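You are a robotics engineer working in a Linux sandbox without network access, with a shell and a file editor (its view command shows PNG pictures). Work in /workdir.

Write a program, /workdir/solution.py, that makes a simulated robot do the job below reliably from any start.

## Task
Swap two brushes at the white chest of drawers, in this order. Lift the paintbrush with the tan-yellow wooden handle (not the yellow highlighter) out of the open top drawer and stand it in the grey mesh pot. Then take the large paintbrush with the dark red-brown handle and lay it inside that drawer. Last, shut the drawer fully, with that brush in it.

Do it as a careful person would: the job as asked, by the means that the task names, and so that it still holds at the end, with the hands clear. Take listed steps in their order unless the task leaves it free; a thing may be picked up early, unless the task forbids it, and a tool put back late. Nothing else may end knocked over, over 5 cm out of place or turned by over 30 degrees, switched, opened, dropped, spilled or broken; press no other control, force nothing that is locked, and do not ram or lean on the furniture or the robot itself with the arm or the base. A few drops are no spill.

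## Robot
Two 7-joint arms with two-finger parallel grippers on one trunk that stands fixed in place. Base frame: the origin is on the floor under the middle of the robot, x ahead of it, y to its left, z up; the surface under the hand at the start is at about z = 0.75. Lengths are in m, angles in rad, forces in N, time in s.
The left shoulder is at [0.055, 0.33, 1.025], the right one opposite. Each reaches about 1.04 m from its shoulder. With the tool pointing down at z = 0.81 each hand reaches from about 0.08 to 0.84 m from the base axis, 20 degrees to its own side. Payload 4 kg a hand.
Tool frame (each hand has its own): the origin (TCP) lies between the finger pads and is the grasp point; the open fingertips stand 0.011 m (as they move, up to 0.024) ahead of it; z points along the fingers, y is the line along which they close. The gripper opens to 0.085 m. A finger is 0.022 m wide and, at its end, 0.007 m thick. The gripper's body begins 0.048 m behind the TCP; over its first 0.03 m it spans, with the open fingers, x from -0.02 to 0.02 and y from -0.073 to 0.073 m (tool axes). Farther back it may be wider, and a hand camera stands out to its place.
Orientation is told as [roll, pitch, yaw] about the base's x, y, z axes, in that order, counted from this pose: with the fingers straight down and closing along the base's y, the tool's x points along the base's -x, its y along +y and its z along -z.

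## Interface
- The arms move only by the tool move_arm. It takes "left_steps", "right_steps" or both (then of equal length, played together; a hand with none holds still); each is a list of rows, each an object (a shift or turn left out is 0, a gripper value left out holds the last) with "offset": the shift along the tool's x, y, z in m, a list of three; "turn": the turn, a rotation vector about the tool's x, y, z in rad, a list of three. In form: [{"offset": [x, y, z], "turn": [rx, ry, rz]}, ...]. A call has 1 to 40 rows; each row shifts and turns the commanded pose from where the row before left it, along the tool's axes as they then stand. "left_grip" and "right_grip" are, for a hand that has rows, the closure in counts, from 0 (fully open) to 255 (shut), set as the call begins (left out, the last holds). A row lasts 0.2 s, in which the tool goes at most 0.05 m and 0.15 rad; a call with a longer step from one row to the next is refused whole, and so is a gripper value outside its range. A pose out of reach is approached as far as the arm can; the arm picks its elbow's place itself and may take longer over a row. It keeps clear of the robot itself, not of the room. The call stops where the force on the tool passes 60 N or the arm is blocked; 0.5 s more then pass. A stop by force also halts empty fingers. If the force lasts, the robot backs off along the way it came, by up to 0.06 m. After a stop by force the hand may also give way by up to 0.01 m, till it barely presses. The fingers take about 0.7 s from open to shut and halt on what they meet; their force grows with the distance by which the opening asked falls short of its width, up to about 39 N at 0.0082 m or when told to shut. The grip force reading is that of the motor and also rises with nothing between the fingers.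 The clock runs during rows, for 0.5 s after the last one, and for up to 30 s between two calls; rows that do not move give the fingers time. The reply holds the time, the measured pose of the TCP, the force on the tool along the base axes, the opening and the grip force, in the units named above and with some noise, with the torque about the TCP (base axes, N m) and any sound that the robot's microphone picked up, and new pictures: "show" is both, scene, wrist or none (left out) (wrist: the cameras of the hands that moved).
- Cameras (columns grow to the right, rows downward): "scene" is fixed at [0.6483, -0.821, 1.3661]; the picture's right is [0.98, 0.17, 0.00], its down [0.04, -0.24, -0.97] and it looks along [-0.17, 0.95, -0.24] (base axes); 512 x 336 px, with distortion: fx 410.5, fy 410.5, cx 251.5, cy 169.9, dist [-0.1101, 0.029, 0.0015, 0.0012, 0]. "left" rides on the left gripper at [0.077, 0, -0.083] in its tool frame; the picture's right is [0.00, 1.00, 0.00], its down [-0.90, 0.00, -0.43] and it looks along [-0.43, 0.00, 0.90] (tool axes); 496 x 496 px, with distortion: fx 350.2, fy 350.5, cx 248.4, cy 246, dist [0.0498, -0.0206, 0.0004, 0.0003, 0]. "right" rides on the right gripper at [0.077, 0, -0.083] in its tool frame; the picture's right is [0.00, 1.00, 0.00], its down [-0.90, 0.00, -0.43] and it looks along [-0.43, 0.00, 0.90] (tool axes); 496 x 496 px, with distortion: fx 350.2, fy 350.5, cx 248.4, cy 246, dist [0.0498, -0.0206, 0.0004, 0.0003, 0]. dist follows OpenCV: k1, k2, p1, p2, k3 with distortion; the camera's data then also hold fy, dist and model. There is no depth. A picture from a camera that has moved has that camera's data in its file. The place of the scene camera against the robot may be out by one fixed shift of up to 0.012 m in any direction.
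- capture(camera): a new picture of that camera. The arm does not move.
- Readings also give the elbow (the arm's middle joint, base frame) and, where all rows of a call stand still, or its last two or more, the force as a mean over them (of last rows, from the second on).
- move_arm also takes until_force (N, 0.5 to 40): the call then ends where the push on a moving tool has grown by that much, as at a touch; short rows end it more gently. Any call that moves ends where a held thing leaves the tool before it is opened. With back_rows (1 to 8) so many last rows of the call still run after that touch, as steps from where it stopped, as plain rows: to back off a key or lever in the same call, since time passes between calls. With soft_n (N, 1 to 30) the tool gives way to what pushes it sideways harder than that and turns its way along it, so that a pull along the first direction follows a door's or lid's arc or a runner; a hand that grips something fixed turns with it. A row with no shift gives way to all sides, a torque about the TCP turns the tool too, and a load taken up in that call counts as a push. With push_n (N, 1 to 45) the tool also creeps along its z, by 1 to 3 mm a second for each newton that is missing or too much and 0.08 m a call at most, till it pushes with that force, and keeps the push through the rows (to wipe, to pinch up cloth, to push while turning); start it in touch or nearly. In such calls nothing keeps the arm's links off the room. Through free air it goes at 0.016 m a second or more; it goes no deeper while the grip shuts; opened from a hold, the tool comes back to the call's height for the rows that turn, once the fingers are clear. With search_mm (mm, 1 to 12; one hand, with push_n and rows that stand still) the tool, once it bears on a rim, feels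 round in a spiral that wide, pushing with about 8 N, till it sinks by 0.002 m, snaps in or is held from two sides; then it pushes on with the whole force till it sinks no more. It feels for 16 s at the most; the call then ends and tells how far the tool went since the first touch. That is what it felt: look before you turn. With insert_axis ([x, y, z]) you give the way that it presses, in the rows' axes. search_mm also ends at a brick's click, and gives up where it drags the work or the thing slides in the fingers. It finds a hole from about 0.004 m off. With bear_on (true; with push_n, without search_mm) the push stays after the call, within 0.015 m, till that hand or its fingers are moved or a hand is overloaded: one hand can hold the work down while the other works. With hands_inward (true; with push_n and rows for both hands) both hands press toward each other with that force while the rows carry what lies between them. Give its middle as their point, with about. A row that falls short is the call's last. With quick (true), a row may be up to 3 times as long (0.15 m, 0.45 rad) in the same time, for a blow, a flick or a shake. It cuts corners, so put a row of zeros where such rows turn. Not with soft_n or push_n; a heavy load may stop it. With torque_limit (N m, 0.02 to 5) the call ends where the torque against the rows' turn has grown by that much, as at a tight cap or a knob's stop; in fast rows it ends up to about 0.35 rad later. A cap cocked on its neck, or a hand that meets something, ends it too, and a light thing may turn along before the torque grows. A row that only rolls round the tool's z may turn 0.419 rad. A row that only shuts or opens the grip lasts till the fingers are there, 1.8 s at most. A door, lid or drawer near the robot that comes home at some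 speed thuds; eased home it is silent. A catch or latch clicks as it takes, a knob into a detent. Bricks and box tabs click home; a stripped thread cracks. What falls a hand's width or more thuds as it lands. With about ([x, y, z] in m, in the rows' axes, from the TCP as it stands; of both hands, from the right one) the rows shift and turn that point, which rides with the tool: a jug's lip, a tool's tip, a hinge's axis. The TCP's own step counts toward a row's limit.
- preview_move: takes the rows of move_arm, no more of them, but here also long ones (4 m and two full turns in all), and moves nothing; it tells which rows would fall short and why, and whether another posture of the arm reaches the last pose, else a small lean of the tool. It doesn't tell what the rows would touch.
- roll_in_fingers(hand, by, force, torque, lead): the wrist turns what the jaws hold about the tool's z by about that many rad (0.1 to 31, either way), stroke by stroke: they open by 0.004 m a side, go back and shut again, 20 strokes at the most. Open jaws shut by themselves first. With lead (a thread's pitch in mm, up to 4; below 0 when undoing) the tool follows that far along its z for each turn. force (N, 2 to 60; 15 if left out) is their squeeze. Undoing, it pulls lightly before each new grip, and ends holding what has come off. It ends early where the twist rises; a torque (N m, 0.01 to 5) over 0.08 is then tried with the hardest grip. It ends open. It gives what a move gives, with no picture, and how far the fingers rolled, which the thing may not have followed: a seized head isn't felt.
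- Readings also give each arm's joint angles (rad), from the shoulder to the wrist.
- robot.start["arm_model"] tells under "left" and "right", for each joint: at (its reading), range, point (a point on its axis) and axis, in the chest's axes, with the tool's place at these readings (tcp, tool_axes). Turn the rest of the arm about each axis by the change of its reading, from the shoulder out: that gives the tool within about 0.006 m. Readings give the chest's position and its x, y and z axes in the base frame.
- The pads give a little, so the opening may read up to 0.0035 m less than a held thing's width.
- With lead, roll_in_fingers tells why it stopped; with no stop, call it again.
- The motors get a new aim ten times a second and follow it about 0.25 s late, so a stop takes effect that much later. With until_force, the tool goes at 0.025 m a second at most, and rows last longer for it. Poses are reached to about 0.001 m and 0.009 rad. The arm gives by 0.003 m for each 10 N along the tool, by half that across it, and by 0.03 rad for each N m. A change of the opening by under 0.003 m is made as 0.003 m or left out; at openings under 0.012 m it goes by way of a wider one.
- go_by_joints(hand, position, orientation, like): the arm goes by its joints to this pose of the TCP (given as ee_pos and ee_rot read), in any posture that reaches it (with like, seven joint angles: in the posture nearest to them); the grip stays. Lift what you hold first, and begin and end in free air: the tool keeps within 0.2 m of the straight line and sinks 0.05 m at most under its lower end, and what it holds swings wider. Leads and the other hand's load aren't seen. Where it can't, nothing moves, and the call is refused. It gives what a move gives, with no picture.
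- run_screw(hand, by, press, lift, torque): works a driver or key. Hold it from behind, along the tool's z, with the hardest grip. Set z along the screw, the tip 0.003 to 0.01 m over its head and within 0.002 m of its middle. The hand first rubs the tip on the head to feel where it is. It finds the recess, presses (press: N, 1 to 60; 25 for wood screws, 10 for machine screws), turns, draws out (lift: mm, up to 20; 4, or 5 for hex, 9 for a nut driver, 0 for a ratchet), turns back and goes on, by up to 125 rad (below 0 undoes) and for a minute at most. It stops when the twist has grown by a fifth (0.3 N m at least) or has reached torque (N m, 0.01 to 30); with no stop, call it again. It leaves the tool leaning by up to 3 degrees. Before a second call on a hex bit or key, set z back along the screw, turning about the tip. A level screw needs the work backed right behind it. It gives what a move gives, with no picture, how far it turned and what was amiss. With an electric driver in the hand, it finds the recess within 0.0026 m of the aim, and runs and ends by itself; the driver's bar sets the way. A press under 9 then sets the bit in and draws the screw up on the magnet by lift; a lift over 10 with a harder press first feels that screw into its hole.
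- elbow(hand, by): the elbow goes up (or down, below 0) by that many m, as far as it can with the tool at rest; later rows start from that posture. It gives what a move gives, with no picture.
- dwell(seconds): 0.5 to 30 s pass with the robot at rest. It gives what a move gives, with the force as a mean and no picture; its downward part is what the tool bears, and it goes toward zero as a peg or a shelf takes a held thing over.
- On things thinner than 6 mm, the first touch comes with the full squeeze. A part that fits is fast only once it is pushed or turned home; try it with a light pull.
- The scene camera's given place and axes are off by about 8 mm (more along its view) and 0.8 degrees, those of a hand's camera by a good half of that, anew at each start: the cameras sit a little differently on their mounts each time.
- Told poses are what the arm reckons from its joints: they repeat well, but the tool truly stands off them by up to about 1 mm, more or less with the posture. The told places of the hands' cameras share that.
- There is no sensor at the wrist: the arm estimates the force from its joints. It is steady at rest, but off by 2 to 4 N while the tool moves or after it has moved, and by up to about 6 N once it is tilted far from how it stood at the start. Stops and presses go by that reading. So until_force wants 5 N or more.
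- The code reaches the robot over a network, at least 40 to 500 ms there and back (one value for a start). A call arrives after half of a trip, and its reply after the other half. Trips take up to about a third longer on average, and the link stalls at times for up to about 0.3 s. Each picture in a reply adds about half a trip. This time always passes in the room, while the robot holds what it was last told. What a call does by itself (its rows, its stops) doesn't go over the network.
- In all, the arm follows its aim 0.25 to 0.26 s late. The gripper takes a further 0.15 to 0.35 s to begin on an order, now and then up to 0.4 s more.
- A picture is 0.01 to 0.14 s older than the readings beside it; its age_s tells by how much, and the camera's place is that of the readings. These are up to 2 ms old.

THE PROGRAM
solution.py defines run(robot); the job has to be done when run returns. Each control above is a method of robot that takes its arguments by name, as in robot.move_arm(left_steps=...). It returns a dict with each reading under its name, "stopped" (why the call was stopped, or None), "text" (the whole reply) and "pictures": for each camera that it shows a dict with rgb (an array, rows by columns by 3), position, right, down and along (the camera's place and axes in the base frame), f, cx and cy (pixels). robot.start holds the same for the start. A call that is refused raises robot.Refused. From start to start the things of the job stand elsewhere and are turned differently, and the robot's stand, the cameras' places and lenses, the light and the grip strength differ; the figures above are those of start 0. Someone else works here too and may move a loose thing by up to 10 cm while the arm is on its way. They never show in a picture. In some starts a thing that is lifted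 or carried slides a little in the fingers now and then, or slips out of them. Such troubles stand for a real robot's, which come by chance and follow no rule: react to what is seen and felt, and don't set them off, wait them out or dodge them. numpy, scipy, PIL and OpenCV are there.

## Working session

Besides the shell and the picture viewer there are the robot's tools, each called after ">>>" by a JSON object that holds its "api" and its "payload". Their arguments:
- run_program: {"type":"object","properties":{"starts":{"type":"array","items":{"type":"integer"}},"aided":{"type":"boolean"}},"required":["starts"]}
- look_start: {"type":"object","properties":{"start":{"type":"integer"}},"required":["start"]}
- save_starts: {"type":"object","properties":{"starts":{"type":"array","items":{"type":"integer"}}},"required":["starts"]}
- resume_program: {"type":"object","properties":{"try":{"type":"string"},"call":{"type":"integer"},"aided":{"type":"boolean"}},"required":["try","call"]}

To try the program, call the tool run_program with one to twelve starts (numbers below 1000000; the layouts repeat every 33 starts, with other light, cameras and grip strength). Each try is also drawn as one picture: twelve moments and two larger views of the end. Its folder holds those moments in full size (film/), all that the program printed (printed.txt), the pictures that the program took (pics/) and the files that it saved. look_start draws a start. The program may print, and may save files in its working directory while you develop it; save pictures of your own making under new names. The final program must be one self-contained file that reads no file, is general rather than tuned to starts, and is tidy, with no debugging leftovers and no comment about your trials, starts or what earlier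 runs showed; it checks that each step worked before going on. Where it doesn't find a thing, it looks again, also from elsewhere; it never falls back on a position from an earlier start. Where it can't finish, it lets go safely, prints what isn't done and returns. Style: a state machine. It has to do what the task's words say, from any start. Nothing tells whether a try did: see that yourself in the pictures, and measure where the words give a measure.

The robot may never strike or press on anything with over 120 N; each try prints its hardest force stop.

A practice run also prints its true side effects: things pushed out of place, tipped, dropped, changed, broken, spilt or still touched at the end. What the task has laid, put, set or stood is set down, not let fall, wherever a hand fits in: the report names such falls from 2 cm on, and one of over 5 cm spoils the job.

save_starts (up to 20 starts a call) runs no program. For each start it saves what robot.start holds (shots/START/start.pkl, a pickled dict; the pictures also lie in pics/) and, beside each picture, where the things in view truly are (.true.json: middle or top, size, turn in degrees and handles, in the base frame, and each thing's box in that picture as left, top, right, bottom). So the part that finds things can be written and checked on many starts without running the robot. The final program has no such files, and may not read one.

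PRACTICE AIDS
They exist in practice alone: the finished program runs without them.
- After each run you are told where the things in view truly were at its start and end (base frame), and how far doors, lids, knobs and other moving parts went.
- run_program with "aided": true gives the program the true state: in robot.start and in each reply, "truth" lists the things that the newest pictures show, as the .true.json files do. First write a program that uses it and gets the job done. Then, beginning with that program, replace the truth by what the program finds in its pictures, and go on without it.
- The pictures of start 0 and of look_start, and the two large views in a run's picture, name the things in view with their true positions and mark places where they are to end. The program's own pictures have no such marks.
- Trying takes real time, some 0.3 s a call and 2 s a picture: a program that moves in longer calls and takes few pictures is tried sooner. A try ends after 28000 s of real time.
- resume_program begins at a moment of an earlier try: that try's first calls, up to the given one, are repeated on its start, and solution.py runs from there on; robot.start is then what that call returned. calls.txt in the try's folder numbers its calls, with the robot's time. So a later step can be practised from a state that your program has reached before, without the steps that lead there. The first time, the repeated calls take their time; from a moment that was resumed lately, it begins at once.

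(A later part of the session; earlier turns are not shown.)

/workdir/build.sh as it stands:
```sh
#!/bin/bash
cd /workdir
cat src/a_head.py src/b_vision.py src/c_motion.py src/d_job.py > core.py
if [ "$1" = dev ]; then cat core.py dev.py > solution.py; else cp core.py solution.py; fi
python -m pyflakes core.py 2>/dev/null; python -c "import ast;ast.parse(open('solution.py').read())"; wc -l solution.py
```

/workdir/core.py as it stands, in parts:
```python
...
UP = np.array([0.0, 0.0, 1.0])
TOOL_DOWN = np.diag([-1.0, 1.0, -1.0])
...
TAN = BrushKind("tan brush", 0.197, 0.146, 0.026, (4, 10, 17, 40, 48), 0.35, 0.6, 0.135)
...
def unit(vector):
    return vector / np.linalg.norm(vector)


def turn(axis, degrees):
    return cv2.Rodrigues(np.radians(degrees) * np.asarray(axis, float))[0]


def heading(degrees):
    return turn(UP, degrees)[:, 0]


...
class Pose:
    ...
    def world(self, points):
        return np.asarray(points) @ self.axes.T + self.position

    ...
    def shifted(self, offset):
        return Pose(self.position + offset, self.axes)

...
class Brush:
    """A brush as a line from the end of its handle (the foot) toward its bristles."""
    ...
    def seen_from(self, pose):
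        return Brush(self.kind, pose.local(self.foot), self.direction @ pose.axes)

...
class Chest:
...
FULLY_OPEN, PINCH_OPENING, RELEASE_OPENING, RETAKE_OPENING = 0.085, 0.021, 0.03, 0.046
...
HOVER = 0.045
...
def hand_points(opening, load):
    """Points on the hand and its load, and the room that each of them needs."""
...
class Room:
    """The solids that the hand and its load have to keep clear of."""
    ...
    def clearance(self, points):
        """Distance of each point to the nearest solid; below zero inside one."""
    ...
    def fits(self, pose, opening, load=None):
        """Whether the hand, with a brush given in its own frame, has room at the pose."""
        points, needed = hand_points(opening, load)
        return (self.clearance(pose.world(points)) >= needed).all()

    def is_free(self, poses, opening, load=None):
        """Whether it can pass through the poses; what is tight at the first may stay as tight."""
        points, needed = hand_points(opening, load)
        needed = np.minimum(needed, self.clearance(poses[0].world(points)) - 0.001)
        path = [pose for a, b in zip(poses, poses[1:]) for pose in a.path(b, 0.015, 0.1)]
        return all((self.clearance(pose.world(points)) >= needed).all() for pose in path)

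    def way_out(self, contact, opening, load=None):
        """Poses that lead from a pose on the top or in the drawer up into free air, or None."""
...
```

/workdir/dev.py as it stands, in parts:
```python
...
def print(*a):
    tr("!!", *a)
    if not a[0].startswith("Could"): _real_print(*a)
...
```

```bash
cd /workdir && cat dev.py; ls runs | tail -30; cut -c1-220 runs/024_start136/trace.txt | head -120
```

```text
# ======================= development harness (not part of the program)
import pickle, traceback, time as _time
np.set_printoptions(precision=1, suppress=True, linewidth=200)
_real_print = print
_T = open("trace.txt", "w")
def tr(*a): _real_print(*a, file=_T, flush=True)
def print(*a):
    tr("!!", *a)
    if not a[0].startswith("Could"): _real_print(*a)
_LOG, _TRUTH, _CTX = [], {}, {"state": "", "t": 0.0, "job": None, "prev": 0, "seq": [], "drops": 0}
_RNG = np.random.default_rng()
_DROP, _MOST_DROPS = {}, 2
_LEAN = {}
_PLACE = {}
_FROM = {"pick": 0.7, "inspect": 0.1, "stand": 0.1, "lay": 0.1}
_GUARDED_ONLY = False
_NAME = {TAN: "mop paintbrush", RED: "large round paintbrush"}
class _Proxy:
    def __init__(s, r):
        s._r = r; s.start = dict(r.start); s.Refused = r.Refused; s._truth(r.start)
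        if "arm_model" not in s.start or len(s.start.get("pictures", {})) < 2:
            s.start["arm_model"] = {'left': {'at': [1.26379, -0.18588, 0.66951, 1.36153, 0.12252, 1.9251, 2.58047], 'range': [[-3.05433, 3.05433], [-2.19911, 2.19911], [-3.05433, 3.05433], [0.03491, 2.53073], [-3.05433, 3.05433], [-2.04204, 2.04204], [-3.05433, 3.05433]], 'point': [[0.06, 0.33, -0.1284], [0.0651, 0.3316, 0.0], [0.0594, 0.3706, 0.2068], [0.0441, 0.4025, 0.4142], [0.2062, 0.2933, 0.4871], [0.2903, 0.2404, 0.5237], [0.29, 0.2403, 0.3562]], 'axis': [[0.0, 0.0, -1.0], [0.9532, 0.3023, 0.0], [-0.0559, 0.1762, 0.9828], [0.5632, 0.8184, -0.1147], [0.7949, -0.4985, 0.3459], [0.5314, 0.8472, -0.0001], [-0.001, 0.0005, -1.0]], 'slides': [False, False, False, False, False, False, False], 'tcp': [0.2899, 0.2404, 0.2142], 'tool_axes': [[-1.0, -0.0009, 0.001], [-0.0009, 1.0, 0.0005], [-0.001, 0.0005, -1.0]]}, 'right': {'at': [0.75328, 0.37263, -0.02164, 0.76411, 0.00803, 2.00224, 2.37086], 'range': [[-3.05433, 3.05433], [-2.19911, 2.19911], [-3.05433, 3.05433], [0.03491, 2.53073], [-3.05433, 3.05433], [-2.04204, 2.04204], [-3.05433, 3.05433]], 'point': [[0.06, -0.33, -0.1284], [0.0637, -0.3339, 0.0], [0.1239, -0.2862, 0.1959], [0.1753, -0.2292, 0.3919], [0.3067, -0.093, 0.4796], [0.3756, -0.026, 0.5242], [0.3757, -0.0255, 0.3567]], 'axis': [[0.0, 0.0, 1.0], [-0.684, 0.7294, 0.0], [-0.2656, -0.2491, -0.9313], [-0.6986, 0.7154, 0.0079], [-0.6514, -0.6315, -0.4205], [-0.6963, 0.7178, 0.0007], [-0.0013, -0.0023, 1.0]], 'slides': [False, False, False, False, False, False, False], 'tcp': [0.3759, -0.0252, 0.2147], 'tool_axes': [[-1.0, 0.0005, -0.0013], [0.0005, 1.0, 0.0023], [0.0013, 0.0023, -1.0]]}}
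            s.start["pictures"] = {h: r.capture(camera=h)["pictures"][h] for h in ("left", "right")}
    def _truth(s, rep):
        for t in rep.get("truth", []) or []:
            old = _TRUTH.get(t["name"])
            if old and "centre" in t and "drawer" not in t["name"] and np.linalg.norm(np.subtract(t["centre"], old["centre"])) > 0.004:
                job = _CTX["job"]
                if not (job and job.load is not None and t["name"] == _NAME[job.kind]):
                    tr("   MOVED", t["name"], old["centre"], "->", t["centre"], t.get("yaw"), t.get("tilt"))
            _TRUTH[t["name"]] = t
    def capture(s, camera):
        rep = s._r.capture(camera=camera); s._truth(rep); job = _CTX["job"]
        hand = getattr(job, camera)
        _LOG.append(dict(tag=f"{len(_LOG)}{_CTX['state'][:4]}", cam=camera, picture=rep["pictures"][camera], opening=hand.opening, mount=hand.mount_error.copy(),
                         left=(job.left.pose.position, job.left.pose.axes), truth=rep.get("truth"), kind=job.kind.name,
                         chest=job.room and (job.chest.frame.position, job.chest.frame.axes, job.chest.opening)))
        tr("   pic", _LOG[-1]["tag"], camera)
        return rep
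    def preview_move(s, **k):
        rep = s._r.preview_move(**k); _CTX["prev"] += 1
        txt = rep["text"]
        if txt != "every row is in reach": tr("   preview", txt[:140])
        return rep
    def _moved(s, what, hand, rep):
        _CTX["t"] = rep["t"]
        tr(f"   {rep['t']:.0f} {hand[0]} {what} ->", np.array(rep[hand + "_ee_pos"]) * 1000, np.degrees(rep[hand + "_ee_rot"]).round(), "op %.4f" % rep[hand + "_opening"], "F", np.array(rep[hand + "_force"]),
           "J", np.array(rep[hand + "_joint angles"]), "E", np.array(rep[hand + "_elbow"]) * 100, str(rep["stopped"] or "")[:70], rep.get("heard") or "")
        return rep
    def move_arm(s, **k):
        hand = "left" if "left_steps" in k else "right"
        job = _CTX["job"]; rows = k[hand + "_steps"]
        if hand == "left" and job.load is not None and len(rows) > 5 and _CTX["drops"] < _MOST_DROPS and ("until_force" in k or not _GUARDED_ONLY) and _RNG.random() < _DROP.get((_CTX["state"], job.kind.name[:3]), 0):
            _DROP.pop((_CTX["state"], job.kind.name[:3]))
            _CTX["drops"] += 1; n = int(_RNG.integers(max(1, min(_FROM[_CTX["state"]] * len(rows), len(rows) - 3)), len(rows) - 2))
            rep = s._r.move_arm(**{**k, "left_steps": rows[:n]})
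            if not rep["stopped"]:
                rep = s._r.move_arm(left_steps=rows[n:n + 3], left_grip=170); rep = dict(s._r.move_arm(left_steps=[{}], left_grip=255))
                rep["stopped"] = "FORCED: the held thing left the tool"
            return s._moved("FORCED DROP", hand, rep)
        return s._moved(f"{len(k[hand + '_steps'])}r" + "".join(f" {a}={b}" for a, b in k.items() if "steps" not in a), hand, s._r.move_arm(**k))
    def go_by_joints(s, **k): return s._moved("joints", k["hand"], s._r.go_by_joints(**k))
    def __getattr__(s, n): return getattr(s._r, n)
def _err(b):
    t = _TRUTH.get(_NAME[b.kind])
    return f"mid {b.middle * 1000} dir {bearing(b.direction):.1f}/{np.degrees(np.arcsin(b.direction[2])):.1f}" + (f" ERR {(b.middle - t['centre']) * 1000} true {t.get('yaw')}/{t.get('tilt')}" if t else "")
def _wrap(name, show):
    f = globals()[name]
    def g(*a, **k):
        r = f(*a, **k); tr("     ", name, "None" if r is None else show(r, *a)); return r
    globals()[name] = g
_wrap("find_brush_near", lambda r, *a: _err(r))
_wrap("triangulate", lambda r, *a: _err(r))
_wrap("find_standing_brush", lambda r, *a: _err(r))
_wrap("find_held_brush", lambda r, v, k, h: f"hold {-r.foot @ r.direction * 1000:.1f} z {r.at(-r.foot[0] / r.direction[0])[2] * 1000:.1f} rot {np.degrees(np.arcsin(r.direction[2])):.1f} " + _err(r.carried_to(h)))
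_wrap("find_pot", lambda r, *a: f"{r * 1000}" + (f" ERR {(r + [0, 0, .049] - _TRUTH['brush pot']['centre']) * 1000}" if "brush pot" in _TRUTH else ""))
_wrap("measure_mount", lambda r, *a: r * 1000)
def _chest_err(c, *a):
    t = _TRUTH.get("top supply chest drawer")
    return f"{c.frame.position * 1000} yaw {c.yaw:.1f} open {c.opening:.3f}" + (f" ERR {(c.frame.position - [t['handles'][0][0] + 0.312, t['centre'][1], 0.95]) * 1000}" if t and t.get("handles") else "")
_wrap("fit_chest", _chest_err)
def _method(name, show=None):
    f = getattr(Job, name)
    def g(self, *a, **k):
        if show is None:
            _CTX["state"] = name; _CTX["seq"].append(name[:4]); tr(f"== {name} {self.kind.name} t={_CTX['t']:.0f}")
        t0 = _time.process_time(); r = f(self, *a, **k)
        if show: tr("     ", name, "None" if r is None else show(self, r), "cpu %.1f" % (_time.process_time() - t0))
        return r
    setattr(Job, name, g)
def _lean(name):
    f = getattr(Job, name)
    def g(self):
        if _RNG.random() < _LEAN.pop(name, 0):
            ch, left = self.chest, self.left
            where = _RNG.choice(["top", "top", "side", "front"]); over = _RNG.uniform(0.012, 0.03); skew = _RNG.uniform(-15, 15)
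            out = heading(ch.yaw + skew + {"top": 0, "side": -90, "front": 180}[where])
            end = {"top": ch.at(0, -0.22, 0.02), "side": ch.at(-0.13, -SIDE_INNER_V, 0.0), "front": ch.at(ch.inner_u, -0.22, 0.0)}[where] + over * out
            goals = [Brush(self.kind, end, -out), Brush(self.kind, end - self.kind.length * out, out)]
            for goal in goals[::int(_RNG.choice([1, -1]))]:
                if self.go(carrying_pose(self.load, goal, -UP)):
                    left.grip(0.05); left.send([{}] * 3); left.grip(0.0); tr("   FORCED LEAN", where)
                    raise Failure("forced")
        return f(self)
    setattr(Job, name, g)
_lean("lay"); _lean("stand")
def _place(name, kind):
    f = getattr(Job, name)
    def g(self):
        todo = _PLACE.get(kind.name[:3])
        if self.kind is not kind or not todo or (kind is TAN and name == "lay"): return f(self)
        where = todo.pop(int(_RNG.integers(len(todo)))); ch, left = self.chest, self.left; self.park_right()
        d, sk, v = _RNG.uniform(0.006, 0.014), _RNG.uniform(-8, 8), _RNG.uniform(-0.228, -0.222)
        old, pen = _TRUTH.get("old round paintbrush"), _TRUTH.get("pen")
        mid, yaw = {"front": (ch.at(ch.inner_u + d + 0.004, v, -0.012), 90 + sk / 2), "side": (ch.at(-0.129, -SIDE_INNER_V + d + 0.004, -0.01), sk / 2),
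                    "under": (ch.at(-0.012, v + 0.05, 0.02), 90 + sk / 2), "left": (ch.at(-0.135, SIDE_INNER_V - d - 0.004, -0.03), sk / 2), "edge": (ch.at(-d - 0.004, v + 0.05, 0.02), 90 + sk / 2),
                    "blue": (np.array(old["centre"]) + [_RNG.uniform(-0.03, 0.02), -0.0125, 0.013], 1 + sk / 8),
                    "blue2": (np.array(old["centre"]) + [_RNG.uniform(-0.03, 0.02), 0.0125, 0.013], 1 + sk / 8),
                    "cross": (np.array(old["centre"]) + [_RNG.uniform(-0.04, -0.01), 0.0, 0.022], _RNG.uniform(8, 30) * _RNG.choice([-1, 1])),
                    "pen": (np.array(pen["centre"]) + [_RNG.uniform(0, 0.02), -0.014, 0.016], 4 + sk / 8)}[where]
        dirs = [heading(ch.yaw + yaw), -heading(ch.yaw + yaw)]
        for dv in dirs if mid[2] < 0.85 else dirs[::int(_RNG.choice([1, -1]))]:
            pose = carrying_pose(self.load, Brush(kind, mid - kind.length / 2 * dv, dv), -UP)
            way = [pose] if mid[2] > 0.85 else self.room.way_out(pose, PINCH_OPENING, self.load)
            route = way and self.route(way[-1], way[::-1] + [pose])
            if route:
                left.move(route); self.descend(way); left.move([pose], step=0.01); left.grip(PINCH_OPENING); left.send([{}] * 3)
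                self.load = None; self.back_out(); tr("   FORCED PLACE", where, "d %.0f" % (d * 1000)); _CTX["seq"].append("<" + where + ">")
                self.visits.clear(); self.brush = None
                return State.FIND
        tr("   FORCED PLACE impossible", where)
        return g(self)
    setattr(Job, name, g)
_place("lay", RED); _place("stand", TAN)
for _s in State:
    if _s is not State.END: _method(_s.name.lower())
_method("plan_pinch", lambda s, r: f"{r[0].hold*1000:.0f} side {r[0].side} lean {r[0].lean} bank {r[0].bank} route {len(r[2])}")
_method("plan_roll", lambda s, r: f"{r[0].hold*1000:.0f} toward {bearing(r[0].toward):.0f} side {r[0].side} lean {r[0].lean} dist {r[0].distance*1000:.0f} route {len(r[3])}")
_method("plan_retake", lambda s, r: f"route {len(r[2])}")
_method("plan_lay", lambda s, r: _err(s.load.carried_to(r[0])).split("ERR")[0])
_method("plan_stand", lambda s, r: f"route {len(r[1])}")
_method("lower", lambda s, r: f"short {r * 1000:.1f}")
_method("push", lambda s, r: f"click {r} opening {s.opening_at_fingertips() * 1000:.1f}")
def run(robot):
    try:
        job = _CTX["job"] = Job(_Proxy(robot)); job.run()
    except Exception:
        tr(traceback.format_exc()); _real_print(traceback.format_exc()[-600:])
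    finally:
        _real_print(" ".join(_CTX["seq"]), "| t=%.0f previews %d pics %d" % (_CTX["t"], _CTX["prev"], len(_LOG)))
        pickle.dump((robot.start, _LOG), open("log.pkl", "wb"))
018_start108
018_start109
018_start110
018_start111
019_start103
020_start100
020_start106
020_start108
020_start109
021_start100
021_start106
021_start109
022_start100
022_start106
022_start108
023_start100
023_start106
023_start108
024_start112
024_start113
024_start114
024_start115
024_start116
024_start117
024_start118
024_start132
024_start133
024_start134
024_start135
024_start136
      measure_mount [-6.7  1.9 -4.3 -0.5]
      measure_mount [-0.3 -5.4 -4.1  5. ]
== survey tan brush t=0
   7 r joints -> [ 369.7 -334.8 1239.5] [-0. -6. -0.] op 0.0851 F [-0.1  1.7  0.8] J [-1.3  0.4 -1.9  1.3  0.5  1.9  2.6] E [  9.6 -48.5 141.4]  
   10 l joints -> [ 329.7  250.1 1240.3] [0. 0. 0.] op 0.0851 F [-1.3 -0.2 -0.1] J [-0.8 -0.  -1.   1.2 -0.   1.9  2.9] E [  4.3  32.5 144.5]  
   pic 0surv left
      measure_mount [-6.7  1.8 -4.2 -0.6]
   13 l 5r -> [ 450.2  250.  1209. ] [-0. -3.  0.] op 0.0851 F [-0.1  0.9 -1.1] J [-0.4  0.3 -0.9  1.1  0.3  1.8  2.7] E [ 16.5  38.4 142.9]  
   pic 1surv left
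      measure_mount [-6.7  1.8 -4.2 -0.6]
   16 l 5r -> [ 520.1  149.1 1191. ] [  0. -12.  -0.] op 0.0851 F [ 0.  -0.6 -1.7] J [-0.1  0.4 -0.9  1.   0.5  1.7  2.5] E [ 22.5  34.8 141.1]  
   pic 2surv left
      measure_mount [-6.7  1.8 -4.2 -0.6]
      fit_chest [617.3 199.6 950. ] yaw 0.2 open 0.298
      find_pot [761.7 100.6 950. ]
   23 l 1r left_grip=192 -> [ 520.1  149.6 1190.6] [  0. -12.  -0.] op 0.0211 F [-0.7  0.8 -1.2] J [-0.1  0.4 -0.9  1.   0.5  1.7  2.5] E [ 22.5  34.9 141.2]  
   26 l 8r -> [ 656.7  179.3 1019.2] [0. 0. 0.] op 0.0211 F [-0.9 -0.2 -0.3] J [ 0.   0.9 -0.8  0.7  0.6  1.7  2.6] E [ 38.5  33.1 129.2]  
   28 l 9r until_force=7.0 -> [657.7 180.4 984.7] [0. 0. 0.] op 0.0211 F [-1.  -1.3  0. ] J [-0.   0.9 -0.8  0.8  0.6  1.6  2.6] E [ 38.8  34.  128.8]  
   32 l 24r until_force=7.0 -> [658.2 179.5 974.2] [-0. -0. -0.] op 0.0211 F [-1.7  1.2 -0.8] J [-0.   0.9 -0.8  0.9  0.6  1.5  2.6] E [ 38.8  34.3 128.8] stopped in row 12 (left hand): the force on the tool changed by a
      lower short 0.2 cpu 0.0
   33 l 3r -> [ 657.   180.  1019.1] [0. 0. 0.] op 0.0211 F [-0.2 -0.6 -2.6] J [ 0.   0.9 -0.8  0.7  0.6  1.7  2.6] E [ 38.4  33.1 129.3]  
      fit_chest [617.3 201.6 950.2] yaw 0.2 open 0.298
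== find tan brush t=33
   38 l 1r left_grip=0 -> [ 657.1  180.1 1018.7] [0. 0. 0.] op 0.0851 F [-0.3 -0.7 -2.7] J [ 0.   0.9 -0.8  0.7  0.6  1.7  2.6] E [ 38.4  33.1 129.3]  
   41 l 8r -> [ 490.8  151.4 1171.8] [0. 8. 0.] op 0.0851 F [-0.5  0.9 -1.8] J [ 0.   0.6 -0.8  0.8  0.4  2.   2.5] E [ 29.4  32.8 137.5]  
   pic 3find left
      find_pot None
   44 l 6r -> [ 491.3  128.3 1020.5] [0. 0. 0.] op 0.0851 F [ 0.2  0.  -2.2] J [-0.1  0.6 -0.8  1.4  0.4  1.4  2.4] E [ 27.5  34.9 138.6]  
   pic 4find left
      find_brush_near mid [505.6 183.5 774.4] dir -1.6/0.0
   46 l 4r -> [ 494.6  238.8 1019.8] [-0.  0.  0.] op 0.0851 F [-1.  -0.1 -1.8] J [-0.4  0.5 -0.9  1.5  0.4  1.3  2.6] E [ 23.7  40.5 139.9]  
   pic 5find left
      find_brush_near mid [506.  183.1 774.4] dir -2.0/0.0
      find_brush_near mid [505.6 183.5 774.4] dir -1.6/0.0
      find_brush_near mid [506.  183.1 774.4] dir -2.0/0.0
      find_brush_near mid [505.1 183.3 775.3] dir -1.8/1.1
      find_brush_near mid [505.9 183.3 775.3] dir -1.8/1.1
      triangulate mid [505.5 183.3 775.2] dir -1.8/1.1
== pick tan brush t=46
   49 l 1r left_grip=192 -> [ 495.   238.7 1019.2] [0. 0. 0.] op 0.0208 F [-0.9 -0.2 -1.9] J [-0.4  0.5 -0.9  1.5  0.4  1.3  2.6] E [ 23.8  40.5 139.9]  
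      plan_pinch 135 side 1 lean 0 bank 0 route 1 cpu 0.2
   51 l 3r -> [ 541.8  181.7 1020.6] [ 0.  0. -2.] op 0.0208 F [ 0.3  0.  -1.6] J [-0.2  0.6 -0.8  1.3  0.4  1.4  2.5] E [ 29.8  37.4 136.9]  
   54 l 12r -> [542.7 182.  837.8] [-0. -0. -2.] op 0.0208 F [-1.5 -1.2 -0.2] J [-0.1  0.8 -0.7  1.6  0.6  1.   2.4] E [ 35.9  37.4 131.7]  
   pic 6pick left
      find_brush_near mid [539.6 185.2 774.4] dir -1.7/-0.0
!! Could not pick the brush up: it is not where it was.
== recover tan brush t=54
   58 l 15r -> [ 541.4  181.6 1021.2] [-0. -0. -2.] op 0.0208 F [ 0.4  0.5 -2.1] J [-0.2  0.6 -0.8  1.3  0.4  1.4  2.5] E [ 29.5  37.5 137.1]  
== find tan brush t=58
   60 l 1r left_grip=0 -> [ 541.6  181.9 1020.8] [-0. -0. -2.] op 0.0851 F [ 0.4  0.6 -2.1] J [-0.2  0.6 -0.8  1.3  0.4  1.4  2.5] E [ 29.5  37.5 137.1]  
   62 l 6r -> [ 491.1  150.9 1172.9] [0. 8. 1.] op 0.0851 F [-1.1  0.  -1.2] J [ 0.1  0.6 -0.8  0.8  0.4  2.   2.5] E [ 29.6  32.5 137.3]  
   pic 7find left
      find_pot None
   65 l 6r -> [ 523.2  130.3 1019.4] [ 0.  0. -0.] op 0.0851 F [-1.9  1.4 -0.6] J [-0.   0.6 -0.8  1.3  0.4  1.4  2.4] E [ 30.   34.5 137. ]  
   pic 8find left
      find_brush_near mid [535.8 185.7 774.4] dir -1.6/0.0
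   67 l 4r -> [ 525.6  241.2 1019.7] [-0. -0.  0.] op 0.0851 F [-0.9  1.5 -2.1] J [-0.3  0.5 -0.8  1.4  0.4  1.4  2.6] E [ 26.1  40.4 138.7]  
   pic 9find left
      find_brush_near mid [537.1 185.3 774.4] dir -1.8/-0.0
      find_brush_near mid [535.8 185.7 774.4] dir -1.6/0.0
      find_brush_near mid [537.1 185.3 774.4] dir -1.8/-0.0
      find_brush_near mid [535.4 185.5 775.4] dir -1.7/0.9
      find_brush_near mid [536.9 185.4 775.5] dir -1.7/0.9
      triangulate mid [536.1 185.4 775.6] dir -1.7/0.9
== pick tan brush t=67
   70 l 1r left_grip=192 -> [ 525.9  240.9 1019.5] [-0. -0.  0.] op 0.0211 F [-1.2  1.6 -2.2] J [-0.3  0.5 -0.8  1.4  0.4  1.4  2.6] E [ 26.2  40.3 138.7]  
      plan_pinch 135 side 1 lean 8 bank 0 route 1 cpu 0.2
   72 l 3r -> [ 564.2  184.7 1019.9] [ 0. -8. -2.] op 0.0211 F [-0.4 -0.4 -1.8] J [-0.2  0.6 -0.8  1.4  0.5  1.3  2.5] E [ 27.7  37.5 138.2]  
   75 l 12r -> [564.1 183.8 839.9] [ 0. -8. -2.] op 0.0211 F [ 0.9  0.3 -0.7] J [-0.1  0.8 -0.7  1.7  0.7  0.8  2.3] E [ 34.3  36.6 133.4]  
   pic 10pick left
      find_brush_near mid [539.7 185.1 774.4] dir -1.6/-0.0
   76 l 1r -> [566.5 183.9 839.9] [ 0. -8. -2.] op 0.0211 F [ 0.2  0.5 -0.9] J [-0.1  0.8 -0.7  1.6  0.7  0.8  2.3] E [ 34.6  36.6 133.1]  
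   79 l 9r until_force=7.0 -> [571.6 184.1 805.8] [-0. -8. -2.] op 0.0208 F [ 1.  -0.1 -1.5] J [-0.1  0.8 -0.6  1.7  0.7  0.8  2.3] E [ 36.4  36.3 131.3]  
   82 l 11r until_force=7.0 -> [573.  183.8 794.7] [ 0. -8. -2.] op 0.0208 F [-1.1  0.7 -0.4] J [-0.1  0.8 -0.6  1.7  0.8  0.7  2.3] E [ 37.   35.9 130.8] stopped in row 11 (left hand): the force on the tool changed by a
      lower short 0.3 cpu 0.0
   pic 11pick left
      find_brush_near mid [542.9 184.9 774.4] dir -1.6/-0.0
   84 l 1r left_grip=255 -> [573.3 183.8 794.9] [ 0. -8. -1.] op 0.0109 F [-0.5  0.1 -0.7] J [-0.1  0.8 -0.6  1.7  0.8  0.7  2.3] E [ 37.   35.8 130.9]  
   88 l 18r -> [ 562.3  185.2 1020.3] [ 0. -8. -2.] op 0.0106 F [-1.3 -0.3 -2. ] J [-0.2  0.6 -0.8  1.4  0.5  1.3  2.5] E [ 27.5  37.6 138.3]  
== inspect tan brush t=88
   90 l 2r -> [ 525.4  178.1 1030.7] [ -0.  -0. -10.] op 0.0106 F [ 0.6  1.4 -1.8] J [-0.2  0.6 -0.9  1.3  0.4  1.4  2.6] E [ 28.3  37.8 137.8]  
   92 r 9r -> [ 401.     1.4 1216. ] [ -0. -45.  56.] op 0.0851 F [2.1 0.9 0.7] J [-0.8  0.5 -2.   1.7  0.7  0.9  2.8] E [ 18.3 -47.5 140.1]  
   pic 12insp right
      measure_mount [-0.4 -5.4 -4.1  4.1]
      find_held_brush hold 126.6 z 16.9 rot 38.7 mid [ 496.1  183.3 1037.6] dir -10.0/-38.5
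== stand tan brush t=92
      plan_stand None cpu 0.0
!! The brush cannot be stood in the pot as it is held.
== lay tan brush t=92
   96 r 9r -> [ 369.3 -335.6 1238.4] [ 1. -6. -0.] op 0.0851 F [-1.5  2.4 -0.6] J [-1.2  0.4 -2.   1.3  0.5  1.9  2.6] E [ 10.4 -49.9 140.8]  
      plan_lay mid [490.4  21.2 782.1] dir 60.2/-0.0 cpu 0.4
   100 l 14r -> [ 503.6   45.9 1019.6] [  0. -39.  60.] op 0.0106 F [-1.6 -0.6 -2.7] J [ 0.7  0.7 -0.4  1.1  0.8  1.7  1. ] E [ 27.1  14.7 134. ]  
   108 l 38r until_force=14.0 -> [504.8  45.7 840.8] [  0. -39.  60.] op 0.0106 F [-0.7 -1.3 -0.7] J [ 0.7  0.9 -0.3  1.4  0.9  1.4  0.7] E [ 31.3  10.7 127.6]  
   111 l 9r until_force=7.0 -> [504.1  45.3 807.3] [ -0. -39.  60.] op 0.0106 F [ 0.4  0.2 -3. ] J [ 0.8  1.  -0.3  1.4  0.9  1.3  0.7] E [ 31.9   9.6 125.9]  
   114 l 15r until_force=7.0 -> [504.5  46.3 794.9] [ -0. -39.  60.] op 0.0106 F [-2.3  0.  -0.8] J [ 0.7  1.  -0.3  1.4  0.9  1.3  0.6] E [ 32.4   9.3 125.2] stopped in row 12 (left hand): the force on the tool changed 
      lower short -0.4 cpu 0.0
   115 l 1r -> [504.6  46.4 795. ] [ -0. -39.  60.] op 0.0106 F [-2.2  0.  -1. ] J [ 0.7  1.  -0.3  1.4  0.9  1.3  0.6] E [ 32.4   9.3 125.2]  
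   116 l 1r left_grip=192 -> [504.5  46.3 794.8] [ -0. -39.  60.] op 0.0215 F [-2.   0.5 -1.9] J [ 0.8  1.  -0.3  1.4  0.9  1.3  0.6] E [ 32.3   9.1 125. ]  
   120 l 17r -> [ 505.7   45.3 1021. ] [  0. -38.  60.] op 0.0215 F [-1.   0.6 -1.4] J [ 0.7  0.7 -0.3  1.1  0.8  1.7  1. ] E [ 26.9  14.8 134.2]  
== find tan brush t=120
   122 l 1r left_grip=0 -> [ 505.8   45.4 1020.5] [  0. -39.  60.] op 0.0851 F [-0.9  0.9 -1.4] J [ 0.7  0.7 -0.3  1.1  0.8  1.7  1. ] E [ 26.9  14.8 134.1]  
   126 l 13r -> [ 490.2  152.  1172.9] [-0.  8.  0.] op 0.0851 F [-2.4  0.5 -2.7] J [ 0.1  0.6 -0.7  0.8  0.3  2.   2.5] E [ 28.8  32.3 137.8]  
   pic 13find left
      find_pot None
   129 l 8r -> [ 528.5   -2.9 1018.4] [1. 0. 1.] op 0.0851 F [-0.5  0.  -1.5] J [ 0.3  0.8 -0.7  1.   0.5  1.6  2.2] E [ 33.6  24.2 133. ]  
   pic 14find left
      find_brush_near mid [490.8  22.  774.4] dir 59.9/0.0
   132 l 4r -> [ 431.9   51.9 1018.9] [-1. -0.  0.] op 0.0851 F [ 0.1 -0.8 -0.5] J [ 0.1  0.5 -0.8  1.4  0.4  1.3  2.2] E [ 25.8  30.9 139.5]  
   pic 15find left
      find_brush_near mid [490.   21.1 774.4] dir 59.5/0.0
      find_brush_near mid [490.8  22.  774.4] dir 59.9/0.0
      find_brush_near mid [490.   21.1 774.4] dir 59.5/0.0
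      find_brush_near mid [490.4  21.1 773.6] dir 59.9/1.0
      find_brush_near mid [490.6  21.5 773.6] dir 59.9/1.0
      triangulate mid [490.5  21.3 773.5] dir 59.9/0.9
== pick tan brush t=132
   134 l 1r left_grip=192 -> [ 432.    51.9 1019. ] [-1.  0.  0.] op 0.0208 F [-0.4 -0.4 -1.2] J [ 0.1  0.5 -0.8  1.4  0.4  1.3  2.2] E [ 25.9  30.9 139.5]  
      plan_pinch 135 side 1 lean 0 bank 0 route 1 cpu 0.2
   137 l 11r -> [ 508.4   52.7 1020.5] [-0. -0. 60.] op 0.0208 F [-0.9  0.7 -1.7] J [ 0.3  0.6 -0.5  1.2  0.3  1.4  1.3] E [ 28.5  27.  137.5]  
   140 l 12r -> [508.9  53.  838.3] [ 0.  0. 60.] op 0.0208 F [-0.1  0.7 -0.9] J [ 0.3  0.8 -0.4  1.5  0.4  1.   1.3] E [ 34.2  25.  132.7]  
```

```bash
cd /workdir && cat src/b_vision.py
```

```text
# ---------------------------------------------------------------- pictures

CAMERA_ON_TOOL = Pose(np.array([0.077, 0.0, -0.083]),
                      np.array([[0.0, -0.9025, -0.4307], [1.0, 0.0, 0.0], [0.0, -0.4307, 0.9025]]))


def sample(image, pixels):
    return map_coordinates(image, [pixels[..., 1], pixels[..., 0]], order=1, mode="nearest")


def mount_pose(error):
    """A camera's true pose in its told frame, from three shifts and a roll."""
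    return Pose(error[:3], Rotation.from_rotvec([0.0, 0.0, error[3]]).as_matrix())


class View:
    """A picture of a hand's camera, with the error of its mount taken out."""

    def __init__(self, picture, opening, mount_error):
        told = Pose(np.asarray(picture["position"], float),
                    np.column_stack([picture["right"], picture["down"], picture["along"]]))
        self.mount = mount_pose(mount_error)
        self.camera = Pose(told.world(self.mount.position), told.axes @ self.mount.axes)
        self.focal = np.array([picture["f"], picture.get("fy", picture["f"])])
        self.centre = np.array([picture["cx"], picture["cy"]])
        self.distortion = np.asarray(picture.get("dist", np.zeros(5)), float)
        self.log_rgb = cv2.GaussianBlur(np.log(picture["rgb"].astype(np.float32) + 6), (0, 0), 0.6)
        self.open_area = self.area_beside_fingers(opening)

    def pixels(self, local):
        """Pixel places of points given in the camera's frame."""
        depth = np.maximum(local[..., 2:], 1e-3)
        x, y = np.moveaxis(np.clip(local[..., :2] / depth, -1.2, 1.2), -1, 0)
        k1, k2, p1, p2, k3 = self.distortion
        r2 = x * x + y * y
        radial = 1 + r2 * (k1 + r2 * (k2 + r2 * k3))
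        column = x * radial + 2 * p1 * x * y + p2 * (r2 + 2 * x * x)
        row = y * radial + 2 * p2 * x * y + p1 * (r2 + 2 * y * y)
        return np.stack([column, row], -1) * self.focal + self.centre

    def area_beside_fingers(self, opening):
        area = np.ones(self.log_rgb.shape[:2], np.uint8)
        area[-24:] = 0
        inner, tip = opening / 2 - 0.0008, fingertip(opening) + 0.001
        outline = [(0.012, inner, tip), (-0.013, inner, tip), (0.012, inner + 0.015, tip),
                   (0.02, inner + 0.045, tip - 0.04), (0.02, 0.08, -0.07),
                   (-0.013, inner, -0.06), (0.012, inner, -0.06)]
        for side in (-1, 1):
            corners = self.mount.local(CAMERA_ON_TOOL.local(np.array(outline) * [1, side, 1]))
            cv2.fillConvexPoly(area, cv2.convexHull(self.pixels(corners).astype(np.int32)), 0)
        return cv2.erode(area, np.ones((5, 5), np.uint8), borderValue=0)

    def read(self, points):
        """Log colours at a grid of points, and which of the points are in sight."""
        local = self.camera.local(points)
        pixels = self.pixels(local).astype(np.float32)
        colours = cv2.remap(self.log_rgb, pixels, None, cv2.INTER_LINEAR,
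                            borderMode=cv2.BORDER_REPLICATE)
        seen = cv2.remap(self.open_area, pixels, None, cv2.INTER_NEAREST) > 0
        return colours, seen & (local[..., 2] > 0.02)


def measure_mount(pictures, opening):
    """The mount error that lays the pads' known edges on those seen with open fingers."""
    views = [View(picture, opening, np.zeros(4)) for picture in pictures]
    light = np.mean([view.log_rgb.mean(2) for view in views], 0)
    inner, tip = opening / 2, 0.0105
    edges = [((0.010, inner + 0.002, -0.022), (0.010, inner + 0.002, 0.008), (0, 1, 0), 12),
             ((-0.012, inner, -0.022), (-0.012, inner, 0.008), (-1, 0, 0), 12),
             ((-0.007, inner, tip), (0.007, inner, tip), (0, 0, 1), 10),
             ((0.010, inner + 0.0005, tip), (0.010, inner + 0.003, tip), (0, 0, 1), 5)]
    points, normals = [], []
    for (first, last, lighter, count), side in itertools.product(edges, (-1, 1)):
        line = np.linspace(first, last, count) * [1, side, 1]
        start, end, beside = views[0].pixels(CAMERA_ON_TOOL.local(
            [line[0], line[-1], line[0] + 0.001 * np.array(lighter) * [1, side, 1]]))
        normal = unit((end - start)[::-1] * [-1, 1])
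        points.append(CAMERA_ON_TOOL.local(line))
        normals.append(np.tile(normal * np.sign(normal @ (beside - start)), (count, 1)))
    points, normals = np.vstack(points), np.vstack(normals)

    def contrast(image, local, reach, gain):
        pixels = views[0].pixels(local)
        step = sample(image, pixels + reach * normals) - sample(image, pixels - reach * normals)
        return np.tanh(gain * step).mean(-1)

    across, along = np.arange(-0.012, 0.0121, 0.00075), np.arange(-0.018, 0.0181, 0.0015)
    shifts = np.array(list(itertools.product(across, across, along)))
    blurred = cv2.GaussianBlur(light, (0, 0), 1.4)
    shift = shifts[contrast(blurred, points - shifts[:, None], 2.5, 4.0).argmax()]
    fits = []
    for roll in (-0.015, 0.0, 0.015):
        guess = np.append(shift, roll)
        simplex = np.vstack([guess, guess + np.diag([5e-4, 5e-4, 1e-3, 5e-3])])
        fits.append(minimize(lambda error: -contrast(light, mount_pose(error).local(points), 1.2, 1.5),
                             guess, method="Nelder-Mead",
                             options={"initial_simplex": simplex, "xatol": 2e-5, "fatol": 1e-5}))
    best = min(fits, key=lambda fit: fit.fun)
    return best.x if -best.fun > 0.3 else None


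def edge_profile(view, points):
    """For each row of a grid, how clearly a straight edge runs along it (0 to 1)."""
    colours, seen = view.read(points)
    step = np.gradient(cv2.blur(colours.mean(2), (5, 1)), axis=0) * seen
    return np.abs(np.tanh(step / 0.04).sum(1)) / np.maximum(seen.sum(1), 0.4 * seen.shape[1])


def fit_chest(views, height=None):
    """The chest, of this height if given, whose long edges best match those in the views; or None."""
    drop, reach, pitch = 0.4, (-0.2, 0.8), 0.0015

    def profile(view, yaw):
        plane = Pose(view.camera.position - drop * UP, turn(UP, yaw))
        return edge_profile(view, grid(plane, reach, (-0.25, 0.25), pitch)[:, ::2])

    def sharpest(yaws):
        return max(yaws, key=lambda yaw: sum((profile(view, yaw) ** 3).sum() for view in views))

    yaw = sharpest(sharpest(np.arange(-40, 40.1, 1.0)) + np.arange(-0.8, 0.81, 0.2))
    axes = turn(UP, yaw)
    lowest_eye = min(view.camera.position[2] for view in views)
    us = np.arange(0.1, 1.1, 0.001)
    zs = np.arange(0.55, lowest_eye - 0.15, 0.001) if height is None else np.array([height])
    top, front = 0.0, 0.0
    for view in views:
        strength, eye = profile(view, yaw), view.camera.position @ axes

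        def evidence(u, w):
            offset = (us[:, None] + u - eye[0]) * drop / (eye[2] - zs - w)
            return np.interp(offset, np.arange(*reach, pitch), strength, 0.0, 0.0)

        top = top + evidence(0, -TOP_THICKNESS) + 0.5 * evidence(0, 0)
        front = front + evidence(FRONT_THICKNESS, FRONT_TOP_W) + evidence(0, FRONT_TOP_W)
        front = front + 0.5 * evidence(0, FRONT_BOTTOM_W) * (us[:, None] > eye[0])
    scores = {}
    for gap in range(120, 400):
        total = top[gap:] + front[:-gap]
        i, k = np.unravel_index(total.argmax(), total.shape)
        scores[gap * 0.001, us[i + gap], zs[k]] = total[i, k]
    gap, u, z = max(scores, key=scores.get)
    if height is None and scores[gap, u, z] < 1.1 * len(views):
        return None
    v = np.mean([view.camera.position @ axes[:, 1] for view in views])
    return centre_chest(Chest(Pose(axes @ [u, v, z], axes), gap + FRONT_SHUT_U), views)


def centre_chest(chest, views):
    """Shift the chest sideways till its knobs and the ends of its long edges fit."""
    span, pitch = (-0.8, 0.8), 0.002
    shifts, vs = np.arange(-0.33, 0.33, pitch), np.arange(*span, pitch)
    score = np.zeros_like(shifts)
    knob_u = chest.outer_u - KNOB_AHEAD
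    for view in views:
        colours, seen = view.read(chest.sheet((knob_u - 0.012, knob_u + 0.012), span, KNOB_W, pitch))
        busy = np.tanh(np.abs(np.gradient(colours.mean(2), axis=1)) / 0.1).mean(0) * seen.all(0)
        busy = np.convolve(busy, np.hanning(21) / 10, "same")
        score += np.interp(shifts - KNOB_V, vs, busy) + np.interp(shifts + KNOB_V, vs, busy)
        for u, w, half_width in ((chest.outer_u + FRONT_THICKNESS, FRONT_TOP_W, FRONT_HALF_WIDTH),
                                 (0.0, -TOP_THICKNESS, TOP_HALF_WIDTH)):
            colours, seen = view.read(chest.sheet((u - 0.006, u + 0.007), span, w, pitch))
            edge = np.tanh(np.abs(np.diff(colours.mean(2), axis=0)).max(0) / 0.05)
            length = np.cumsum((edge - 0.6) * seen.all(0)) * pitch
            score += 3 * (np.interp(shifts + half_width, vs, length)
                          - np.interp(shifts - half_width, vs, length))
    return replace(chest, frame=chest.frame.shifted(shifts[score.argmax()] * chest.frame.axes[:, 1]))


def tint(colours, white):
    """Hue in degrees, saturation and log brightness of log colours, against white."""
    red, green, blue = np.moveaxis(colours - white, -1, 0)
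    return (np.degrees(np.arctan2(red - green, green - blue)),
            np.hypot(red - green, green - blue), (red + green + blue) / 3)


def ramp(value, low, high):
    return np.clip((value - low) / (high - low), 0, 1)


def handle_likeness(kind, colours, white):
    """How much each colour is that of the brush's handle (0 to 1)."""
    hue, saturation, brightness = tint(colours, white)
    return (np.interp(hue, kind.hues, HUE_LIKENESS)
            * ramp(saturation, 0.45 * kind.saturation, kind.saturation)
            * ramp(brightness, kind.lightest, kind.lightest - 0.3)).astype(np.float32)


def find_brush(view, kind, sheet, hidden, toward=None):
    """The brush that lies in the plane of a grid of points, or None.

    hidden(points) tells which points of the plane are out of sight; toward, where
    it is known, is roughly the way that the bristles point.
    """
    colours, seen = view.read(sheet)
    seen &= ~hidden(sheet)
    if seen.sum() < 500:
        return None
    white = np.median(colours[seen], axis=0)
    pitch = np.linalg.norm(sheet[1, 0] - sheet[0, 0])
    normal = unit(np.cross(sheet[1, 0] - sheet[0, 0], sheet[0, 1] - sheet[0, 0]))
    likeness = cv2.GaussianBlur(handle_likeness(kind, colours, white) * seen, (0, 0), 0.001 / pitch)
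    broad = cv2.getStructuringElement(cv2.MORPH_ELLIPSE, (2 * int(0.011 / pitch) + 1,) * 2)
    narrow = cv2.morphologyEx(likeness, cv2.MORPH_TOPHAT, broad)
    points, weights = sheet[narrow > 0.25], narrow[narrow > 0.25]
    for _ in range(4):
        if len(points) < 20:
            return None
        middle, direction, members = strongest_line(points, weights, normal, kind.handle)
        brush = match_along(view, kind, middle, direction, normal, white, hidden, toward)
        if brush is not None:
            return brush
        points, weights = points[~members], weights[~members]
    return None


def strongest_line(points, weights, normal, length):
    """Middle, direction and members of the heaviest narrow strip among coplanar points."""
    first = unit(np.cross(normal, np.eye(3)[np.abs(normal).argmin()]))
    best = (-1.0, None)
    for angle in range(0, 180, 2):
        along = turn(normal, angle) @ first
        places = np.column_stack([points @ along / 0.01, points @ np.cross(normal, along) / 0.002])
        cells = (places - places.min(0)).astype(int)
        votes = np.zeros(cells.max(0) + 1, np.float32)
        np.add.at(votes, tuple(cells.T), weights)
        votes = cv2.boxFilter(votes, -1, (5, 2 * int(length / 0.02) + 1), normalize=False,
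                              borderType=cv2.BORDER_CONSTANT)
        if votes.max() > best[0]:
            peak = np.unravel_index(votes.argmax(), votes.shape)
            best = (votes.max(), (np.abs(cells - peak) <= [length / 0.02, 2]).all(1))
    members = best[1]
    for _ in range(3):
        middle = np.average(points[members], axis=0, weights=weights[members])
        offsets = points - middle
        spread = (offsets[members] * weights[members, None]).T @ offsets[members]
        direction = np.linalg.eigh(spread)[1][:, -1]
        members = ((np.abs(offsets @ np.cross(normal, direction)) < 0.008)
                   & (np.abs(offsets @ direction) < 0.6 * length))
    return middle, direction, members | best[1]


def match_along(view, kind, middle, direction, normal, white, hidden, toward):
    """Slide the pattern of handle, ferrule and bristles along a line; None if it fits nowhere."""
    places, feet = np.arange(-0.25, 0.25, 0.001), np.arange(-0.2, 0.2, 0.001)
    offsets = [-0.013, -0.008, -0.002, -0.001, 0.0, 0.001, 0.002, 0.008, 0.013]
    strip = middle + places[:, None, None] * direction + np.outer(offsets, np.cross(normal, direction))
    colours, seen = view.read(strip)
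    seen = (seen & ~hidden(strip))[:, 2:7].all(1)
    likeness, brightness = handle_likeness(kind, colours, white), colours.mean(2)
    wood = np.sort(likeness[:, 2:7], axis=1)[:, -3:].mean(1)
    dark = ramp(brightness[:, [0, 1, 7, 8]].max(1) - brightness[:, 3:6].mean(1), 0.2, 0.6)
    head = kind.handle + kind.ferrule
    fits = []
    for sign in (-1, 1) if toward is None else [np.copysign(1, direction @ toward)]:
        run = sign * (places - feet[:, None])
        handle = seen & (run > 0) & (run < kind.handle)
        bare = seen & (((run > -0.02) & (run <= 0)) | ((run >= kind.handle) & (run < head)))
        bristles = seen & (run > head + 0.002) & (run < kind.length - 0.007)
        score = handle @ (wood - 0.3) - bare @ (wood - 0.3) + bristles @ (dark - 0.5)
        k = score.argmax()
        fits.append((score[k], Brush(kind, middle + feet[k] * direction, sign * direction),
                     handle[k], bare[k], bristles[k]))
    _, brush, handle, bare, bristles = max(fits, key=lambda fit: fit[0])
    if handle.sum() < 50 or bare.sum() < 6:
        return None
    core, beside = wood[handle].mean(), likeness[handle].mean(0)[[1, 7]]
    if toward is not None:
        shaped = beside.min() < 0.5 * core
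    elif bristles.sum() >= 8:
        shaped = beside.min() < 0.5 * core and dark[bristles].mean() > 0.3
    else:
        shaped = beside.max() < 0.4 * core
    return brush if shaped and core > 0.7 and wood[bare].mean() < 0.6 * core else None


def find_brush_near(view, expected, chest, toward=None):
    """The brush at or near the place where it is expected, or None."""
    facing = view.camera.position - expected.middle if expected.is_steep else UP
    across = unit(np.cross(facing, expected.direction))
    plane = Pose(expected.middle, np.column_stack([expected.direction, across,
                                                   np.cross(expected.direction, across)]))
    return find_brush(view, expected.kind, grid(plane, (-0.2, 0.2), (-0.12, 0.12), 0.001),
                      partial(chest.hides, view.camera.position), toward)


def find_held_brush(view, expected, hand):
    """The brush between the fingers of a hand in view, or None; like expected, in that hand's frame."""
    def behind_fingers(points):
        local = hand.local(points)
        return (np.abs(local[..., 0]) < 0.02) & (local[..., 2] < 0.032)

    plane = Pose(hand.position, hand.axes @ turn([1, 0, 0], 90))
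    brush = find_brush(view, expected.kind, grid(plane, (-0.21, 0.21), (-0.13, 0.17), 0.001),
                       behind_fingers, hand.axes @ expected.direction)
    if brush is None:
        return None
    load = brush.seen_from(hand)
    return load if load.distance_to(PAD_POINT) < 0.022 else None


def parallax(brush, first_eye, second_eye):
    """The angle between two eyes, round the brush's axis."""
    first, second = (unit(np.cross(eye - brush.foot, brush.direction))
                     for eye in (first_eye, second_eye))
    return np.degrees(np.arccos(np.clip(first @ second, -1, 1)))


def triangulate(views, rough, chest):
    """The brush in space, from two views and a first guess; None if they do not agree on it."""
    eyes, brush = [view.camera.position for view in views], rough
    for _ in range(2):
        sightings = [find_brush_near(view, brush, chest) for view in views]
        if not all(sightings):
            return None
        rays = [seen.at(rough.kind.handle / 2) - eye for eye, seen in zip(eyes, sightings)]
        normals = [unit(np.cross(ray, seen.direction)) for ray, seen in zip(rays, sightings)]
        direction = unit(np.cross(*normals))
        direction *= np.sign(direction @ sightings[0].direction)
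        middles = [eye + ray * ((other_eye - eye) @ normal) / (ray @ normal)
                   for eye, ray, other_eye, normal in zip(eyes, rays, eyes[::-1], normals[::-1])]
        brush = Brush(rough.kind, np.mean(middles, 0) - rough.kind.handle / 2 * direction, direction)
    return brush if np.linalg.norm(middles[0] - middles[1]) < 0.02 else None


def find_standing_brush(views, kind, pot):
    """The brush that stands on the pot's bottom and leans on its rim, or None."""
    around = np.array([heading(angle) for angle in range(0, 360, 6)])
    feet = pot + POT_BOTTOM * UP + np.vstack([radius * around[::2] for radius in (0.034, 0.022, 0.01)])
    rests = pot + POT_HEIGHT * UP + (POT_RADIUS - BRUSH_RADIUS - 0.002) * around
    feet, rests = np.repeat(feet, len(rests), 0), np.tile(rests, (len(feet), 1))
    directions = (rests - feet) / np.linalg.norm(rests - feet, axis=1, keepdims=True)
    points = feet[:, None] + np.linspace(0.04, kind.handle - 0.004, 24)[:, None] * directions[:, None]
    shares = []
    for view in views:
        colours, seen = view.read(points)
        surroundings = view.read(pot + 0.07 * around[None])[0][0]
        likeness = handle_likeness(replace(kind, saturation=0.2), colours, np.median(surroundings, 0))
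        shares.append((likeness * seen).mean(1))
    best = np.sum(shares, 0).argmax()
    return Brush(kind, feet[best], directions[best]) if np.min(shares, 0)[best] > 0.45 else None


class Clutter:
    """Where things lie on a level white surface, told by their local contrast."""

    def __init__(self, view, sheet, hidden):
        colours, seen = view.read(sheet)
        self.origin = sheet[0, 0]
        self.steps = np.array([sheet[0, 1] - sheet[0, 0], sheet[1, 0] - sheet[0, 0]])
        self.pitch = np.linalg.norm(self.steps[0])
        levels = np.clip(colours * 45, 0, 255).astype(np.uint8)
        ground = cv2.medianBlur(levels, 2 * int(0.025 / self.pitch) + 1) / 45
        _, saturation, brightness = tint(cv2.GaussianBlur(colours, (0, 0), 1.0), ground)
        self.map = np.maximum(ramp(saturation, 0.07, 0.2), ramp(np.abs(brightness), 0.12, 0.4))
        self.map[~seen | hidden(sheet)] = 0.3

    def at(self, points, blur):
        cells = (points - self.origin) @ self.steps.T / self.pitch ** 2
        return sample(cv2.GaussianBlur(self.map, (0, 0), blur / self.pitch), cells)


def find_pot(view, chest, near=None):
    """The middle of the pot's foot on the chest's top, from its outline; or None."""
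    arc, wall = np.radians(np.linspace(-72, 72, 14)), np.linspace(0.012, POT_HEIGHT - 0.012, 7)
    angles = np.concatenate([arc, np.pi + 1.15 * arc, np.repeat([-1.42, 1.42], 7)])
    heights = np.concatenate([np.zeros(14), np.full(14, POT_HEIGHT), wall, wall])

    def outline(centres, reach):
        """Contrast along the base's near arc, the rim's far arc and the two walls."""
        to_eye = view.camera.position - centres
        around = np.arctan2(to_eye[:, 1:2], to_eye[:, 0:1]) + angles
        spokes = np.stack([np.cos(around), np.sin(around), np.zeros_like(around)], -1)
        axis = centres[:, None] + np.outer(heights, UP)
        inner, inner_seen = view.read(axis + (POT_RADIUS - reach) * spokes)
        outer, outer_seen = view.read(axis + (POT_RADIUS + reach) * spokes)
        _, saturation, darker = tint(outer, inner)
        step = np.tanh(darker / 0.12) * ramp(saturation, 0.3, 0.15) * ramp(darker, 1.5, 1.1)
        step = np.where(heights > 0, np.maximum(step, -0.8 * step), step)   # sunlit mesh is light
        return (step * (inner_seen & outer_seen)).reshape(-1, 3, 14).mean(2)

    centres = chest.sheet((0.02, TOP_DEPTH - 0.02), (-TOP_HALF_WIDTH, TOP_HALF_WIDTH), 0.0, 0.0035)
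    centres = centres.reshape(-1, 3)
    if near is not None:
        centres = centres[np.linalg.norm(centres - near, axis=1) < 0.15]
    rough = centres[outline(centres, 0.004).sum(1).argmax()]
    centres = grid(Pose(rough, np.eye(3)), (-0.008, 0.008), (-0.008, 0.008), 0.0005).reshape(-1, 3)
    parts = outline(centres, 0.0025)
    best = parts.sum(1).argmax()
    return centres[best] if parts[best].min() > 0.35 and parts[best].mean() > 0.6 else None
```

```bash
cd /workdir && ./build.sh dev && cat > t10.py <<'E'
from core import *
np.set_printoptions(precision=1, suppress=True, linewidth=200)
ch=Chest(Pose(np.array([.6173,.2016,.9502]),turn(UP,0.2)),.298)
room=Room(ch); room.pot=np.array([.7617,.1006,.950])
pose=Pose(np.array([.5733,.1838,.7949]),Rotation.from_euler('xyz',[0,-8,-1.5],degrees=True).as_matrix()@TOOL_DOWN)
d=heading(-1.6); brush=Brush(TAN,np.array([.5397,.1851,.7744])-TAN.length/2*d,d)
load=brush.seen_from(pose); load=Brush(TAN, load.foot*[1,0,1], unit(load.direction*[1,0,1]))
w=room.way_out(pose,PINCH_OPENING,load)
print(w and [p.position*1000 for p in w])
w=room.way_out(pose,PINCH_OPENING)
print(w and [p.position*1000 for p in w])
for slant in (UP, pose.axes[:,2]/pose.axes[2,2]):
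    start,raised=pose.shifted(.012*slant),pose.shifted(HOVER*slant)
    print(room.fits(start,PINCH_OPENING), room.is_free([start,raised],PINCH_OPENING,load))
    for slide in (-0.055,-0.033,0):
        slid=raised.shifted(slide*ch.frame.axes[:,0]); poses=[raised,slid,slid.shifted(.18*UP)]
        pts,need=hand_points(PINCH_OPENING,load)
        need=np.minimum(need, room.clearance(raised.world(pts))-0.001)
        path=[p for a,b in zip(poses,poses[1:]) for p in a.path(b,.015,.1)]
        m=[(room.clearance(p.world(pts))-need) for p in path]
        k=np.argmin([x.min() for x in m]); print(slide, m[k].min()*1000, pts[m[k].argmin()]*1000, path[k].position*1000)
E
python t10.py; grep -a -n "pic 11pick" -A8 runs/024_start105/trace.txt 2>/dev/null | cut -c1-150; ls runs | grep start105
```

```text
1759 solution.py
None
None
False False
-0.055 10.284020361475173 [-55.  19. -78.] [559.6 183.8 839.9]
-0.033 2.012786894098683 [-61.4   0.   29.3] [540.3 183.7 959.9]
0 -19.39999999999997 [-61.4   0.   29.3] [573.3 183.8 959.9]
False False
-0.055 7.352366693954352 [133.7   0.    1.9] [512.  183.8 839.9]
-0.033 8.334340862526966 [-61.4   0.   29.3] [534.  183.9 959.9]
0 -19.39999999999997 [-61.4   0.   29.3] [567.  184.  959.9]
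018_start105
```

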